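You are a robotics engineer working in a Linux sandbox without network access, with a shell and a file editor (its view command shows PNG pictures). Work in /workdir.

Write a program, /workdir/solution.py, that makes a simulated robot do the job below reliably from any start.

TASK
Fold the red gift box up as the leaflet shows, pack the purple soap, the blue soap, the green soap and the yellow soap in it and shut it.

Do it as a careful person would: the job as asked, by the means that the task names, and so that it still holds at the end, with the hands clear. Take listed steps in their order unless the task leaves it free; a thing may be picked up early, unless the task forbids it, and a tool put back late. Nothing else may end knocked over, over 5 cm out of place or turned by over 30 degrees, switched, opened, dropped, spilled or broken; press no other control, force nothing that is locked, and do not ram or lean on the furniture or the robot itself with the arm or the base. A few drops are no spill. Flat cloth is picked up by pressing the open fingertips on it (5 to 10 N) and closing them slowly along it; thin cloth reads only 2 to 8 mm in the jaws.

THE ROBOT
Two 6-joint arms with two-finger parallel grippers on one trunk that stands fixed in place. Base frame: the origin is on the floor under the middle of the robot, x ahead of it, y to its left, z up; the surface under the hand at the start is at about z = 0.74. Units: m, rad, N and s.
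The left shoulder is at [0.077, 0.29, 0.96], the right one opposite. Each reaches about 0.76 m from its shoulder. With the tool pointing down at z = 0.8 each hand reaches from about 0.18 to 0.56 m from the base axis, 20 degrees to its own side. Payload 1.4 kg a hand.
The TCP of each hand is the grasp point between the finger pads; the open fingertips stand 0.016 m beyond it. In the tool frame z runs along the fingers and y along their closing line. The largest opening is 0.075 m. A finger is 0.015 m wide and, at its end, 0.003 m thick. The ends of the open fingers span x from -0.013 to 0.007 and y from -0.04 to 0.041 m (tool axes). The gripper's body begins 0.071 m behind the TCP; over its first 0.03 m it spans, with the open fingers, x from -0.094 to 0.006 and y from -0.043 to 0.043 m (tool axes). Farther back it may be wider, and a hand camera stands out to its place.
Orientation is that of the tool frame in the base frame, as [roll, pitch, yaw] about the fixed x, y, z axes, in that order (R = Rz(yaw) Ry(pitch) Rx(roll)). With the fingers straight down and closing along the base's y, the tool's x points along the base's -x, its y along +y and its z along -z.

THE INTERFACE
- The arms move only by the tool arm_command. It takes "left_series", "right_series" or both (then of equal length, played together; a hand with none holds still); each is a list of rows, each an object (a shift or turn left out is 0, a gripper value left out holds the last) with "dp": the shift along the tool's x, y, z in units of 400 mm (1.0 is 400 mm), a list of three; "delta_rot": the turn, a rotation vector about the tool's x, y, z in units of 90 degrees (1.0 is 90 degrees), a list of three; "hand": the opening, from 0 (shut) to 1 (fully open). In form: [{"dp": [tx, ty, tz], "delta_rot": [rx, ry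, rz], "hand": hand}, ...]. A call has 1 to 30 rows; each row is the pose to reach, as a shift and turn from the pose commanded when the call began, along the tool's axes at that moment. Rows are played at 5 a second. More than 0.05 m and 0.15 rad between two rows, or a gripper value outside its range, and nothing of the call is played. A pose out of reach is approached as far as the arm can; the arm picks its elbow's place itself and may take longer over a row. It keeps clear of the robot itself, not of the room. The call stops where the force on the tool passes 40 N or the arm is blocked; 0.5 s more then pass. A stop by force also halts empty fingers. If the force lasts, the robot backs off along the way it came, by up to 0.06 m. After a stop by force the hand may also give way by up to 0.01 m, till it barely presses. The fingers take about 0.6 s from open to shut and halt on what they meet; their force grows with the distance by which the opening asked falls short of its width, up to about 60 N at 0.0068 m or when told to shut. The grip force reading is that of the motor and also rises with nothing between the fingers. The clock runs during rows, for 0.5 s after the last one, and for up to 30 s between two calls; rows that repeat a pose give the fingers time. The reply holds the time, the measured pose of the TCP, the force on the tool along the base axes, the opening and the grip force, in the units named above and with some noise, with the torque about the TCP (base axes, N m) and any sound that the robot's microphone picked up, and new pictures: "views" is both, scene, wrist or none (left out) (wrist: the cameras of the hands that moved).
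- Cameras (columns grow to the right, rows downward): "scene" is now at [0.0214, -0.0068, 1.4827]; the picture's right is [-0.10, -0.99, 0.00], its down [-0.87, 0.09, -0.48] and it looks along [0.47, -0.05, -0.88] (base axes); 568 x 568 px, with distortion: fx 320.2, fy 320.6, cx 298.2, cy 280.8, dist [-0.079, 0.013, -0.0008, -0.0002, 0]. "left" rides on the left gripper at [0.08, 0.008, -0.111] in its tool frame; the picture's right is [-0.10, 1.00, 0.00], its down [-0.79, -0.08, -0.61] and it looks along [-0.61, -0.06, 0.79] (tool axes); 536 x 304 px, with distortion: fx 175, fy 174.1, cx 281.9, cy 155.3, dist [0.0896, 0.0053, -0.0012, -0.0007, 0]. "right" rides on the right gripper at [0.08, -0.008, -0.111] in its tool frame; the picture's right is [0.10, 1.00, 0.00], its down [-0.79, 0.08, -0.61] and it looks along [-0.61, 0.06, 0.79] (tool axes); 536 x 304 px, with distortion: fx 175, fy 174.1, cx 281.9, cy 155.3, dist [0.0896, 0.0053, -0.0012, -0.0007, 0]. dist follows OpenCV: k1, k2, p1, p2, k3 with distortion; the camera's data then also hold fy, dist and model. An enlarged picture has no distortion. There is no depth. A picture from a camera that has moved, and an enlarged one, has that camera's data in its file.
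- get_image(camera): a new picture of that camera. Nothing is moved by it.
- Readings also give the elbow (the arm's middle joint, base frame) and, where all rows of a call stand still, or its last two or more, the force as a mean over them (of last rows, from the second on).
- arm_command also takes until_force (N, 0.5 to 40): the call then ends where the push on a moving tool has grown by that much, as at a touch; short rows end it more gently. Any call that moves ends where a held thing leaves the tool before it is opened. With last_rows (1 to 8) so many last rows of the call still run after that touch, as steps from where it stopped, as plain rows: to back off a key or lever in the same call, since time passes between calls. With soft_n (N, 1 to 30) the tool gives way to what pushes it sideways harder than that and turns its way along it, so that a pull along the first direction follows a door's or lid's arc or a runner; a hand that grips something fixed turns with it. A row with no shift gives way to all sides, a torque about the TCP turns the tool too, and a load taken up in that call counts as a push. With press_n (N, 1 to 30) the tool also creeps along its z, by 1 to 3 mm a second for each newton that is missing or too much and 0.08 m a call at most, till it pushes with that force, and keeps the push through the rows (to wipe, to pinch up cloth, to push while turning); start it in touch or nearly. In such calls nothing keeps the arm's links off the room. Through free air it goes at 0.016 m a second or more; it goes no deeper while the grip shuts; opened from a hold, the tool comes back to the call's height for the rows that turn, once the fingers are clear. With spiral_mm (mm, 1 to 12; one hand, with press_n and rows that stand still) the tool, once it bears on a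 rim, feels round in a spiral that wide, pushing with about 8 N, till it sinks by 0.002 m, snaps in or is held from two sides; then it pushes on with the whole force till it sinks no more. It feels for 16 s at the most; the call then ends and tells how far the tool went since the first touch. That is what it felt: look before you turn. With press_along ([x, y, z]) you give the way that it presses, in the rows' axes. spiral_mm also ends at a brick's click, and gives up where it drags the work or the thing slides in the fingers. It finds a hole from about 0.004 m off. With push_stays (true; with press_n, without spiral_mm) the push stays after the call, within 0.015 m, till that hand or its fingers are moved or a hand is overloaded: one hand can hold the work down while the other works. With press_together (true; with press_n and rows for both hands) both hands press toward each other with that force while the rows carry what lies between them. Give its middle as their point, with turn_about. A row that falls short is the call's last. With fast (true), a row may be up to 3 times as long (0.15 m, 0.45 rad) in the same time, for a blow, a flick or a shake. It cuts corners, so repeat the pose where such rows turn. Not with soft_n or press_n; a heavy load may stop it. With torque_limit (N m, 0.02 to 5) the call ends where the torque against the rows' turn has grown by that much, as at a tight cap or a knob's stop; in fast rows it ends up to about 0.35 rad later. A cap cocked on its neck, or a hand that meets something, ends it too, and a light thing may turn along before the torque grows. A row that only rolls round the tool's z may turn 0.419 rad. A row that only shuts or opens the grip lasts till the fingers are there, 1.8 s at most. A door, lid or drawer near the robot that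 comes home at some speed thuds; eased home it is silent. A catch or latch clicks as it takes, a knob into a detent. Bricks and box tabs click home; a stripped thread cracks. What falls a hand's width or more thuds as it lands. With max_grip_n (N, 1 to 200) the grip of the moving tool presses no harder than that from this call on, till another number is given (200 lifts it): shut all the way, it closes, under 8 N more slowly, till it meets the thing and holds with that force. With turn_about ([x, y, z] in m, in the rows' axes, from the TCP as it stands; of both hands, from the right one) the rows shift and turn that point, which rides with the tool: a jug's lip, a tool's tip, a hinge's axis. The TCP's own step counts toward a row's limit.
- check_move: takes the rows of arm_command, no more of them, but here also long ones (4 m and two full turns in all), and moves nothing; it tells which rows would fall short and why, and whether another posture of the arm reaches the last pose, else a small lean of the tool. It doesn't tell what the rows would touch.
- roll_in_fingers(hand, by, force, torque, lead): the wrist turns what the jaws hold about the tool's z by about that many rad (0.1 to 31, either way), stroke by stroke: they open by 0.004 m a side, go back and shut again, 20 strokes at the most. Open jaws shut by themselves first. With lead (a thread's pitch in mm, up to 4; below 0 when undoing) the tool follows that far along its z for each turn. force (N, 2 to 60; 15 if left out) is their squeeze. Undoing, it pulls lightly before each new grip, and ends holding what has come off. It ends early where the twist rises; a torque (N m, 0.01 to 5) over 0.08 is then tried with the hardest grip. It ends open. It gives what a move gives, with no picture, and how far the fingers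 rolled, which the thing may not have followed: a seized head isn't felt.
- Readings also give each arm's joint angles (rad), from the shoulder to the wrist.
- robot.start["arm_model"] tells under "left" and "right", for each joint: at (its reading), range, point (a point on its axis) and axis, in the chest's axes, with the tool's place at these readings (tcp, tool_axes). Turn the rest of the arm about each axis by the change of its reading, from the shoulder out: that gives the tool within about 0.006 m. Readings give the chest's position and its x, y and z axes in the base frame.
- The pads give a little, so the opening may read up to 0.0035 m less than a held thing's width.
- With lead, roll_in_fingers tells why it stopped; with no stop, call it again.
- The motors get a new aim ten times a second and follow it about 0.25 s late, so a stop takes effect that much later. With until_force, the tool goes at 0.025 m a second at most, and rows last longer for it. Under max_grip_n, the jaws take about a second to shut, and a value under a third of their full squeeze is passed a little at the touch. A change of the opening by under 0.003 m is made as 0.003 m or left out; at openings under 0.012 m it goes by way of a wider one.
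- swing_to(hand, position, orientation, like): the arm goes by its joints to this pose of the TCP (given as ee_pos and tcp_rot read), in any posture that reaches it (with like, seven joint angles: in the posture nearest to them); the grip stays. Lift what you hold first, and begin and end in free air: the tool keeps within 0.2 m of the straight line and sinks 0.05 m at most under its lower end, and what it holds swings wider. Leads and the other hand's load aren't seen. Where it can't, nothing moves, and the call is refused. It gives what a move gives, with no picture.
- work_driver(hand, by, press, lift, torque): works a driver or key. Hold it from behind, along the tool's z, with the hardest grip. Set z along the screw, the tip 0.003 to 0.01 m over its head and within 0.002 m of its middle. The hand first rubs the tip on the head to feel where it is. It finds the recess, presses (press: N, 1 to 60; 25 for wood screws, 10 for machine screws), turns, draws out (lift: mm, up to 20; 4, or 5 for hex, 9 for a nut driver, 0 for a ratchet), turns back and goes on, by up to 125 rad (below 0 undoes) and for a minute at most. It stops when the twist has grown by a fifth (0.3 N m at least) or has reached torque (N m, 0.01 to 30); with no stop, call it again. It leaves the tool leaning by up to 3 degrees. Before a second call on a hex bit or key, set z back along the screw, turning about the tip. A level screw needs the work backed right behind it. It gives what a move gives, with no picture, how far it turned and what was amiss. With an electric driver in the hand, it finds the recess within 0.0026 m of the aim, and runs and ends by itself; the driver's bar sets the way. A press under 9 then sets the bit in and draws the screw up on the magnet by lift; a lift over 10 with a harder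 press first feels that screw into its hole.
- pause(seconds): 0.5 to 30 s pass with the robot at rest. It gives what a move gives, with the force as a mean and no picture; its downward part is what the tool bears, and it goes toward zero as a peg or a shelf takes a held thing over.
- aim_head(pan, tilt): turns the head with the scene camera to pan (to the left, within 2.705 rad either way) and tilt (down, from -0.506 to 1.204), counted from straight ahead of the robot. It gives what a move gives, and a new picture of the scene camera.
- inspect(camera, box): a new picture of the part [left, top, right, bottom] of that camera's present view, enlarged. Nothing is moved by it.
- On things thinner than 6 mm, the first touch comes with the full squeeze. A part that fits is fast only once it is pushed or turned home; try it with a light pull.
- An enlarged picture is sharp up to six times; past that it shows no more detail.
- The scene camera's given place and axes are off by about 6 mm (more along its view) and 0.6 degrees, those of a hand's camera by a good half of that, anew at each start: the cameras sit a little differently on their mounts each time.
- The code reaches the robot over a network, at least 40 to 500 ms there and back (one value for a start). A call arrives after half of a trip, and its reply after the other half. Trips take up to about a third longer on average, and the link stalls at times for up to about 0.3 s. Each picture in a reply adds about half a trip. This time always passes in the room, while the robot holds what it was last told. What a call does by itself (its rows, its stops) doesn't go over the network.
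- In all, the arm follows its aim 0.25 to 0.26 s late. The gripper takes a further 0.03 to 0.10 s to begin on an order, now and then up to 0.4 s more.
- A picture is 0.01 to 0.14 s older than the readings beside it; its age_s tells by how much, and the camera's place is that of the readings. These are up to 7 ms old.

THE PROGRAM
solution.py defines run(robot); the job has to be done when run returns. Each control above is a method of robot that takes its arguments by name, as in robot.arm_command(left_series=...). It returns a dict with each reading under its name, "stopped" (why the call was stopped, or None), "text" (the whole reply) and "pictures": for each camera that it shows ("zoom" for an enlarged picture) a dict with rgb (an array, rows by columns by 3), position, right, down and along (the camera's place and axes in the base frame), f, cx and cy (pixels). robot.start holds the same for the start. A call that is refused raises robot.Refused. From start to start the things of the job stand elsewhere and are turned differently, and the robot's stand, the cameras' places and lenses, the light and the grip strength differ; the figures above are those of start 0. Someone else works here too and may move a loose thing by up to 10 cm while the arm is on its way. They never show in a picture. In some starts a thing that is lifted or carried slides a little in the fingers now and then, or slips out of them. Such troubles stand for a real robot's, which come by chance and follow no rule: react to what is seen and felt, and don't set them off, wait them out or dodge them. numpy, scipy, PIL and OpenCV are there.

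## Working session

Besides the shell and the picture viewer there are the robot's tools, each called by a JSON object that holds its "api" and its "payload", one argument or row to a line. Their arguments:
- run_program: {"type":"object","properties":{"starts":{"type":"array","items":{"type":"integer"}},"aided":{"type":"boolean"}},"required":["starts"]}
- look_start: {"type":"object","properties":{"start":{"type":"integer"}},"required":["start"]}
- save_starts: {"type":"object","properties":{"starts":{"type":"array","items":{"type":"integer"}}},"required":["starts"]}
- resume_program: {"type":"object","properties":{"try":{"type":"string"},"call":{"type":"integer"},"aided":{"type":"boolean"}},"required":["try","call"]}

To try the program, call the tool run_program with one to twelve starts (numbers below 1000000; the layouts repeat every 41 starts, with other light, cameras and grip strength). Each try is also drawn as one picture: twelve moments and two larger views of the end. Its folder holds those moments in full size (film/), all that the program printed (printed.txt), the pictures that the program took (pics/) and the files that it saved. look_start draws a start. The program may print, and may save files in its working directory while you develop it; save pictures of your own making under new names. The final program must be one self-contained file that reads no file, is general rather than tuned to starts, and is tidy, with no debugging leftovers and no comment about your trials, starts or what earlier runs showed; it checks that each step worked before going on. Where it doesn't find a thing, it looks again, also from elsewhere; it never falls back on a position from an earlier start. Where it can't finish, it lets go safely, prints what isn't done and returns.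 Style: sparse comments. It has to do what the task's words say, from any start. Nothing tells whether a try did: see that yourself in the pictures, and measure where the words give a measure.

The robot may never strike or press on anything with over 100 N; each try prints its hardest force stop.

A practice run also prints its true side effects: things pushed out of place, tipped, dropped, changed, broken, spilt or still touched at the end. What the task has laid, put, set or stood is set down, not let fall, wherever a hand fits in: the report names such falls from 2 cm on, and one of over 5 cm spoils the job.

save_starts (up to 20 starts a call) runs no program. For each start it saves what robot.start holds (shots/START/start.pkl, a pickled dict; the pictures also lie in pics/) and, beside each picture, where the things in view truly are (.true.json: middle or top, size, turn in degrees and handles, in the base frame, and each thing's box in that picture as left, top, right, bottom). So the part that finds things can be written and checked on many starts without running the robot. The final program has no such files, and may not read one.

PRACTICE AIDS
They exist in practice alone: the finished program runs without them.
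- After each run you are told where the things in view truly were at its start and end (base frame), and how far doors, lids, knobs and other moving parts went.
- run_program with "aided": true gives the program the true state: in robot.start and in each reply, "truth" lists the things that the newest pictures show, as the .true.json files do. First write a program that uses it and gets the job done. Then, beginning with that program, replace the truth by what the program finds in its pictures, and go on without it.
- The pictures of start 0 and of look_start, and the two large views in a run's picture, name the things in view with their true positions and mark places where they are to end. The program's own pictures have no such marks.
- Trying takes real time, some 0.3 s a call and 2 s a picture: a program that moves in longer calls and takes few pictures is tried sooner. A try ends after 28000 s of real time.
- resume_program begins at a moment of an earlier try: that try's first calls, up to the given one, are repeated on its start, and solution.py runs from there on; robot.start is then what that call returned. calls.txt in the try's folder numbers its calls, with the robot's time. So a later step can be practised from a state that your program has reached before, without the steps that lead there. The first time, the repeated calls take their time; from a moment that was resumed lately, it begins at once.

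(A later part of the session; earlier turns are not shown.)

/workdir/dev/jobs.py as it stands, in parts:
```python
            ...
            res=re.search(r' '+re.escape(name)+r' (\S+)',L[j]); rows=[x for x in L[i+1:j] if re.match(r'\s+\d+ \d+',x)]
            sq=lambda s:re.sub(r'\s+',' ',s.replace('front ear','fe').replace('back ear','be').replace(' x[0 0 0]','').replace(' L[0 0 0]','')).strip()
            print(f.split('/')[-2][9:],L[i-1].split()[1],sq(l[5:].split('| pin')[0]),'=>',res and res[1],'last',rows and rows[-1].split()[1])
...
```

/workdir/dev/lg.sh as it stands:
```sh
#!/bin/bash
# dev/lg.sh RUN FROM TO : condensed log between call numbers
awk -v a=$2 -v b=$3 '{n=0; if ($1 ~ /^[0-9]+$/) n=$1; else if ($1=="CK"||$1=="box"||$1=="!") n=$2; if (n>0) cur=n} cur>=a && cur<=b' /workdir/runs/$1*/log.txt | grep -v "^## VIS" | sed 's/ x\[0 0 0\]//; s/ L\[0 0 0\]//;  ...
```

```bash
cd /workdir && grep -E "job back .*from [0-9]+,[0-9]+,[0-9]+|deepest [0-9]+,[0-9]+,[0-9]+ |^  box.*lid (5|6|9|10)[0-9]" runs/093_start{107,84,90}/log.txt | sed 's/runs.093_//; s/log.txt://; s/  */ /g; s/ moved.*\] back/ back/; s/side+.*be+/be+/; s/side-.*be-/be-/; s/ x\[0 0 0\]//' | cut -c1-200; grep -E "soap |carry|off " runs/093_start107/log.txt | tail -12
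```

```text
start107/ 265 22 deepest 84,32,10 true 88,9,22 d [-0. 1.] w30 g0 e[-3 0 1] L[0 2 -3] x[-1 -1 0] F[3 -3 1] t-0 | e[-1 2 0] F[-3 -1 21] t1
start107/ job back right z [ 0. -0.74 -0.67] x [-1. 0. 0.] p [ 0. 40.] | pin [ 0. -95.] [-0.65 0.51 -0.57] from 20,44,70
start107/ box 617 129,501,16 moved [-10. -6.] 3.9 err [-0. -1.] -1.1 [0.23] front 92 rim 85 inner 93 back 44 lid 56 flap 31 be+ 89 wing+ 92 be- 100 wing- 93
start107/ box 622 120,492,13 moved [-1. -4.] 1.6 err [1. 1.] -0.5 [0.13] front 94/90 rim 85/81 inner 93/98 back 41 lid 55/48 flap 48/67 be+ 89/92 wing+ 92/93 be- 100 wing- 93
start107/ job back right z [-0.34 -0.7 -0.63] x [ 0.9 -0.3 -0.2] p [ 0. 40.] | pin [ 0. -95.] [-0.55 0.4 -0.73] from 41,55,48
start107/ box 632 123,502,12 moved [-5. -9.] -0.9 err [2. 0.] -0.3 [0.06] front 94 rim 85 inner 93 back 46 lid 56 flap 65 be+ 89 wing+ 92/93 be- 100 wing- 93
start107/ box 637 118,486,12 moved [2. 2.] 0.6 err [1. 1.] -0.4 [0.05] front 94/90 rim 85/78 inner 93/101 back 46 lid 54/49 flap 65/67 be+ 89/92 wing+ 92/93 be- 100 wing- 93
start107/ job back right z [ 0. -0.74 -0.67] x [-1. 0. 0.] p [20. 40.] | pin [ 0. -95.] [-0.64 0.48 -0.6 ] from 46,54,65
start107/ box 647 119,494,11 moved [-2. -8.] -0.8 err [1. 0.] -0.2 [0.05] front 93 rim 85 inner 93 back 49 lid 54 flap 67 be+ 88 wing+ 92 be- 100 wing- 92
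start107/ job back right z [-0.34 -0.7 -0.63] x [ 0.9 -0.3 -0.2] p [ 0. 40.] | pin [ 0. -95.] [-0.67 0.46 -0.58] from 49,54,67
start107/ box 658 118,503,10 moved [-1. -9.] -1.4 err [ 1. -0.] 0.4 [0.06] front 93/90 rim 85/78 inner 93/101 back 48 lid 55/50 flap 66/67 be+ 87/92 wing+ 93/93 be- 100 wing- 93
start107/ box 663 117,459,11 moved [ 2. -2.] -0.3 err [1. 0.] -0.3 [0.07] front 93/90 rim 85/75 inner 93/104 back 48 lid 54/49 flap 67/67 be+ 85/92 wing+ 93/93 be- 100 wing- 93
start107/ job back right z [ 0. -0.74 -0.67] x [1. 0. 0.] p [-20. 40.] | pin [ 0. -95.] [-0.56 0.44 -0.7 ] from 48,54,67
start107/ 670 18 deepest 90,69,67 true 90,69,67,90,93,94,92,101 d [10. -6.] w0 g38 e[-2 -1 0] L[0 -1 -1] F[1 4 1] t-1 | e[0 -5 -3] F[-1 -4 -1] t-4
start107/ box 674 104,470,15 moved [ 11. -14.] 4.3 err [ 0. -1.] 0.0 [0.08] front 91/90 rim 85/74 inner 93/104 back 88/89 lid 104/93 flap 86/87 be+ 85/91 wing+ 93/93 be- 100/91 wing- 93/94
start84/ 222 61 deepest 84,32,10 true 85,9,31 d [-1. -1.] w30 g0 e[0 0 0] L[0 2 -3] x[0 -1 3] F[-3 -2 3] t-3 | e[1 5 -4] F[-1 -1 18] t-0
start84/ job back right z [ 0. -0.74 -0.67] x [1. 0. 0.] p [ 0. 40.] | pin [ 0. -95.] [-0.42 0.53 -0.74] from 22,43,68
start84/ 500 18 deepest 90,69,68 true 86,72,64,89,91,91,?,? d [-1. 1.] w0 g36 e[-2 -1 2] L[0 -1 -1] F[1 4 0] t-3 | e[-1 0 1] F[3 1 2] t-0
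start84/ box 504 114,437,15 moved [3. 1.] 1.4 err [-2. -0.] -0.2 [0.06] front 90/89 rim 83/83 inner 92/96 back 87 lid 103/95 flap 86/85 be+ 88/90 wing+ 91/90 be- 99 wing- 89
start90/ 289 61 deepest 84,32,10 true 88,8,26 d [-0. -0.] w30 g1 e[-2 0 -2] L[0 2 -3] x[-1 -1 0] F[7 -3 3] t-2 | e[1 -1 2] F[-2 -3 20] t2
start90/ job back right z [-0.17 -0.65 -0.74] x [ 1. -0.1 -0.1] p [ 0. 40.] | pin [ 0. -93.] [-0.21 0.71 -0.68] from 21,42,61
start90/ 592 18 deepest 90,69,61 true 90,73,59,89,100,87,?,? d [ 0. -7.] w0 g42 e[-2 7 -5] L[0 -1 -1] F[2 4 0] t-3 | e[0 -3 -1] F[-1 -3 -1] t-0
start90/ 594 18 deepest 90,69,61 true 88,74,59,89,100,87,?,? d [ 1. -5.] w0 g41 e[-2 -7 2] L[0 -1 -1] x[1 -1 1] F[-2 -4 -1] t-3 | e[0 0 1] F[-5 -5 -2] t-0
start90/ box 598 78,375,11 moved [ 3. -3.] -5.3 err [-2. -0.] 0.5 [0.05] front 89 rim 82 inner 90 back 87/88 lid 99 flap 86 be+ 90 wing+ 101 be- 98 wing- 87
     off [-5. -4. -9.] -1
CK 566 carry t=1737 clock=1158
  carry green left 108,695,-130 -> 151,546,-167 leans 28 30 tip 12
  soap yellow 331,426,14 moved 3 err [ -0. -12.   0.] 22 []
     off [ 1.  4. -5.] -2
CK 579 carry t=1766 clock=1183
  carry yellow left 331,426,14 -> 166,483,13 leans 36 26 tip 9
  soap yellow 339,429,-13 moved 8 err [-2. -3.  0.] -0 []
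     off [-156.   92.   16.] -26
CK 589 carry t=1785 clock=1201
  carry yellow left 339,429,-13 -> 166,483,13 leans 35 26 tip 9
     off [ 0.  1. -5.] -0
```

```bash
cd /workdir && bash dev/lg.sh 093_start107 606 670 150 | grep -v "^##\|^soap\|^box\|^CK\|^tow"; grep -n "^\(534\|694\|707\|814\|462\)" runs/093_start94/calls.txt | cut -c1-200; ls runs/093_start94 | grep -v "^ck"; cat src/b_arm.py | sed -n '1,153p'
```

```text
job back right z [ 0. -0.74 -0.67] x [-1. 0. 0.] p [ 0. 40.] | pin [ 0. -95.] [-0.65 0.51 -0.57] from 20,44,70
611 2 20,44,70 w0 g39 e[1 -2 0] F[0 2 3] t-5 | e[0 -2 0] F[-2 -6 -2] t-5
job back right z [-0.34 -0.7 -0.63] x [ 0.9 -0.3 -0.2] p [ 0. 40.] | pin [ 0. -95.] [-0.55 0.4 -0.73] from 41,55,48
626 2 41,50,48 w0 g38 e[0 -1 -1] F[0 3 2] t-2 | e[0 -1 -2] F[-4 -6 -3] t-7
job back right z [ 0. -0.74 -0.67] x [-1. 0. 0.] p [20. 40.] | pin [ 0. -95.] [-0.64 0.48 -0.6 ] from 46,54,65
641 2 46,50,65 w0 g39 e[-1 -3 0] F[1 2 2] t-2 | e[1 0 -2] F[-2 -5 -3] t-4
job back right z [-0.34 -0.7 -0.63] x [ 0.9 -0.3 -0.2] p [ 0. 40.] | pin [ 0. -95.] [-0.67 0.46 -0.58] from 49,54,67
651 2 49,50,67 w0 g38 e[0 -4 3] F[0 3 2] | e[3 -2 -2] F[-2 -5 -2] t-3
652 2 49,50,67 w0 g39 e[1 -1 0] F[-1 -1 1] t-2 | e[3 -2 -2] F[-1 -3 -2] t-3
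job back right z [ 0. -0.74 -0.67] x [1. 0. 0.] p [-20. 40.] | pin [ 0. -95.] [-0.56 0.44 -0.7 ] from 48,54,67
667 2 48,50,67 w0 g39 e[0 -3 1] F[1 2 3] | e[4 1 -2] F[-3 -5 -3] t-4
670 18 deepest 90,69,67 true 90,69,67,90,93,94,92,101 d [10. -6.] w0 g38 e[-2 -1 0] L[0 -1 -1] F[1 4 1] | e[0 -5 -3] F[-1 -4 -1] t-4
462:462 1112.2 s arm_command
534:534 1297.0 s arm_command
694:694 1621.3 s arm_command
707:707 1649.5 s arm_command
814:814 1895.3 s arm_command
calls.txt
film
film.png
log.txt
obs.pkl
pics
printed.txt
solution.py
# A hand's pose is that of the point between its fingertips.
SIDE = {"left": 1.0, "right": -1.0}
OTHER = {"left": "right", "right": "left"}
TIP = pose([-0.003, 0, 0.016])
WRIST = np.array([-0.0408, 0, -0.1824])
LOW = np.array([-2.583, -1.536, 0.035, -1.536, 0.035, -2.059])
HIGH = np.array([3.019, 2.059, 3.054, 1.536, 3.107, 2.059])
UPPER, FORE, NECK, KINK, JAWS = 0.264, 0.2522, 0.074, 0.2402, 0.075
UNSEEN_GIVE = np.array([0.3, 0.3, 0.3, 0.14, 0.12, 0.1])
STIFFNESS = np.array([280, 320, 260, 13.5, 13, 10]) / (1 + UNSEEN_GIVE)

# Spheres (x, y, z, radius) that fill a finger and the rest of the hand.
FINGER = MM * np.array([
    [5, 1.5, -2, 2], [-5, 1.5, -2, 2], [5, 3, -15, 3], [-6, 3, -15, 3], [-18, 3, -15, 3], [3, 6, -30, 6],
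    [-14, 5, -30, 5], [-31, 5, -30, 5], [0, 11, -48, 9], [-25, 10, -48, 9], [-48, 8, -48, 8],
    [-2, 16, -66, 11], [-30, 16, -66, 11], [-58, 14, -66, 11], [-80, 12, -75, 11]])
PALM = MM * np.array([[x, y, -100, 18] for x in (-6, -41, -76) for y in (-28, 0, 28)]
                     + [[-41, 0, -135, 36], [83, 0, -127, 17], [55, 0, -135, 8], [28, 0, -140, 8]])
LINK_RADII = MM * np.array([40, 36, 30, 36, 46, 38, 38, 40, 42, 48, 44, 44, 44, 60])
N_FINGERS = 2 * len(FINGER)
N_HAND = N_FINGERS + len(PALM)
RADII = np.r_[FINGER[:, 3], FINGER[:, 3], PALM[:, 3], LINK_RADII]
ENDS = np.flatnonzero(np.tile(FINGER[:, 2] > -0.02, 2))


def links(hand, q):
    """The hand's pose and the places of shoulder, elbow, fourth joint and wrist."""
    s = SIDE[hand]
    q = np.asarray(q, float)
    a, b, c, d, e, f = (q[..., i, None] for i in range(6))
    out = np.cos(a) * EX - s * np.sin(a) * EY
    across = np.cross(UP, out)

    def bent(angle):
        return out * np.sin(angle) + UP * np.cos(angle)

    shoulder = [0.06, 0.3 * s, 0.96] + 0.02 * out
    elbow = shoulder + UPPER * bent(b)
    fourth = elbow + FORE * bent(b + c - KINK)
    u = bent(b + c + d)
    wrist = fourth + NECK * u
    z = u * np.sin(e) - s * across * np.cos(e)
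    x = np.cross(across, u)
    x = x * np.cos(f) - s * np.cross(z, x) * np.sin(f)
    R = np.stack([x, np.cross(z, x), z], -1)
    return pose(wrist - R @ WRIST, R), shoulder, elbow, fourth, wrist


def joints(hand, T):
    s = SIDE[hand]
    R = T[..., :3, :3]
    d = T[..., :3, 3] + R @ WRIST - [0.06, 0.3 * s, 0.96]
    out = unit(d * [1, 1, 0])
    across, x, z = np.cross(UP, out), R[..., 0], R[..., 2]
    pitch = np.arctan2(dot(z, out), z[..., 2]) % (2 * np.pi)
    u = out * np.sin(pitch)[..., None] + UP * np.cos(pitch)[..., None]
    x0 = np.cross(across, u)
    e = d - NECK * u - 0.02 * out
    reach = np.linalg.norm(e, axis=-1)
    bend = np.arccos(np.clip((reach ** 2 - UPPER ** 2 - FORE ** 2) / (2 * UPPER * FORE), -1, 1))
    second = np.arctan2(dot(e, out), e[..., 2]) - np.arctan2(FORE * np.sin(bend), UPPER + FORE * np.cos(bend))
    return np.stack([-s * np.arctan2(out[..., 1], out[..., 0]), second, bend + KINK, pitch - second - bend - KINK,
                     np.pi / 2 + s * np.arcsin(np.clip(dot(z, across), -1, 1)),
                     -s * np.arctan2(dot(np.cross(x0, x), z), dot(x0, x))], -1)


def leeway(q):
    """How far a posture is from the joints' limits and from full stretch, in about millimetres."""
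    room = np.minimum(q - LOW - [0, 0, 0, 0, 0.2, 0], HIGH - q - [0, 0, 0, 0, 0.2, 0]).min(-1)
    reach = np.sqrt(UPPER ** 2 + FORE ** 2 + 2 * UPPER * FORE * np.cos(np.maximum(q[..., 2] - KINK, 0)))
    return np.minimum(room * 80, (UPPER + FORE - 0.0035 - reach) * 480)


def give(hand, q, load):
    """How far the soft joints yield when the fingertips exert this force and torque."""
    T, shoulder, elbow, fourth, wrist = links(hand, q)
    s = SIDE[hand]
    foot = np.array([0.06, 0.3 * s, 0.96])
    across = np.cross(UP, unit(shoulder - foot))
    axes = -s * UP, across, across, across, s * np.cross(unit(wrist - fourth), across), -s * T[..., :3, 2]
    return np.stack([dot(axis, np.cross(T[..., :3, 3] - point, load[..., :3]) + load[..., 3:])
                     for axis, point in zip(axes, (foot, shoulder, elbow, fourth, wrist, wrist))], -1) / STIFFNESS


def hand_spheres(T, opening):
    sideways = np.r_[np.ones(len(FINGER)), -np.ones(len(FINGER)), np.zeros(len(PALM))][:, None] * EY
    P = np.r_[FINGER[:, :3], FINGER[:, :3] * [1, -1, 1], PALM[:, :3]]
    P = P + sideways * np.asarray(opening)[..., None, None] / 2
    return P @ np.swapaxes(T[..., :3, :3], -1, -2) + T[..., None, :3, 3]


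def spheres(hand, q, opening):
    T, shoulder, elbow, fourth, wrist = links(hand, q)
    motor = unit(np.cross(wrist - fourth, np.cross(UP, shoulder - [0.06, 0.3 * SIDE[hand], 0])))
    arm = [wrist + 0.078 * motor, wrist + 0.04 * motor, wrist, (wrist + fourth) / 2]
    arm += [fourth + (elbow - fourth) * t for t in (0, 0.2, 0.4, 0.6, 0.8)]
    arm += [elbow + (shoulder - elbow) * t for t in (0, 0.25, 0.5, 0.75, 1)]
    return np.concatenate([hand_spheres(T, opening), np.stack(arm, -2)], -2)


class Arm:
    """Where an arm truly is for its readings; learnt from what its camera sees."""
    SPREAD = np.r_[0.02, 0.02, 0.02, 0.05, 0.04, 0.04, [0.003] * 3, [0.007] * 3, 0.008, 0.008, 0.003]

    def __init__(self, hand, start):
        self.hand = hand
        self.errors = np.zeros(len(self.SPREAD))
        self.mount = inv(self.read(start)) @ camera_pose(start["pictures"][hand])
        self.views = []

    def read(self, reply):
        R = Rotation.from_euler("xyz", reply[self.hand + "_tcp_rot"]).as_matrix()
        return pose(reply[self.hand + "_ee_pos"], R) @ TIP

    def slack(self, q, errors):
        pitch = q[..., 1:4].sum(-1, keepdims=True)
        return errors[:6] + np.sin(pitch) * [0, 0, 0.003, 0.012, 0, 0]

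    def true(self, T, errors=None):
        errors = self.errors if errors is None else errors
        q = joints(self.hand, T)
        off = T[..., :3, 3] - links(self.hand, q)[0][..., :3, 3]
        return shifted(links(self.hand, q + self.slack(q, errors))[0], errors[12:15] + off)

    def solve(self, T):
        return joints(self.hand, shifted(T, -self.errors[12:15]))

    def asked(self, q):
        return q - self.slack(q, self.errors)

    def order(self, T):
        return links(self.hand, self.asked(self.solve(T)))[0]

    def at(self, q):
        return shifted(links(self.hand, q)[0], self.errors[12:15])

    def camera(self, T, errors=None):
        errors = self.errors if errors is None else errors
        return self.true(T, errors) @ nudged(self.mount, errors[6:12])

    def learn(self, reading, seen):
        self.views.append((reading, seen))
        readings, seen = (np.array(v) for v in zip(*self.views))
        tip = inv(self.mount)

        def misfit(errors):
            A, B = self.camera(readings, errors) @ tip, seen @ tip
            turned = rotvec(A[:, :3, :3] @ np.swapaxes(B[:, :3, :3], 1, 2))
            return np.r_[(A - B)[:, :3, 3].ravel() / 0.0013, turned.ravel() / 0.005, errors / self.SPREAD]

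        self.errors = least_squares(misfit, self.errors, loss="soft_l1", f_scale=2, x_scale=self.SPREAD).x
```

```bash
cd /workdir && ls src dev && wc -l src/*
```

```text
dev:
S.py
ck.py
dry.py
ed.py
fake.py
harness.py
jobs.py
lay.pkl
lay.py
lg.sh
mont.py
obs.py
prise.py
probe.pkl
sides.py
stub.py
t20.py
t21.py
t22.py
t23.py
t24.py
t25.py
t30.py
t31.py
t32.py
t33.py
t34.py
t40.py
t41.py
t50.py
t51.py
t52.py
t53.py
t54.py
t55.py
t56.py
t57.py
t58.py
t59.py
t60.py
top.py
tows.py
v1.py
v2.py
v3.py
v4.py
v5.py
v6.py
x_arms.py
x_front.py
x_full.py
x_one.py
x_press.py
x_roll.py
x_run.py
x_seat.py
x_shut.py
x_shut2.py
x_sides.py

src:
a_math.py
b_arm.py
c_box.py
d_room.py
e_camera.py
f_see.py
g_rig.py
h_strokes.py
i_plan.py
j_eyes.py
k_fold.py
l_soap.py
m_main.py
    95 src/a_math.py
   153 src/b_arm.py
    91 src/c_box.py
   111 src/d_room.py
   113 src/e_camera.py
   285 src/f_see.py
   171 src/g_rig.py
   538 src/h_strokes.py
   128 src/i_plan.py
   159 src/j_eyes.py
   259 src/k_fold.py
   326 src/l_soap.py
    74 src/m_main.py
  2503 total
```

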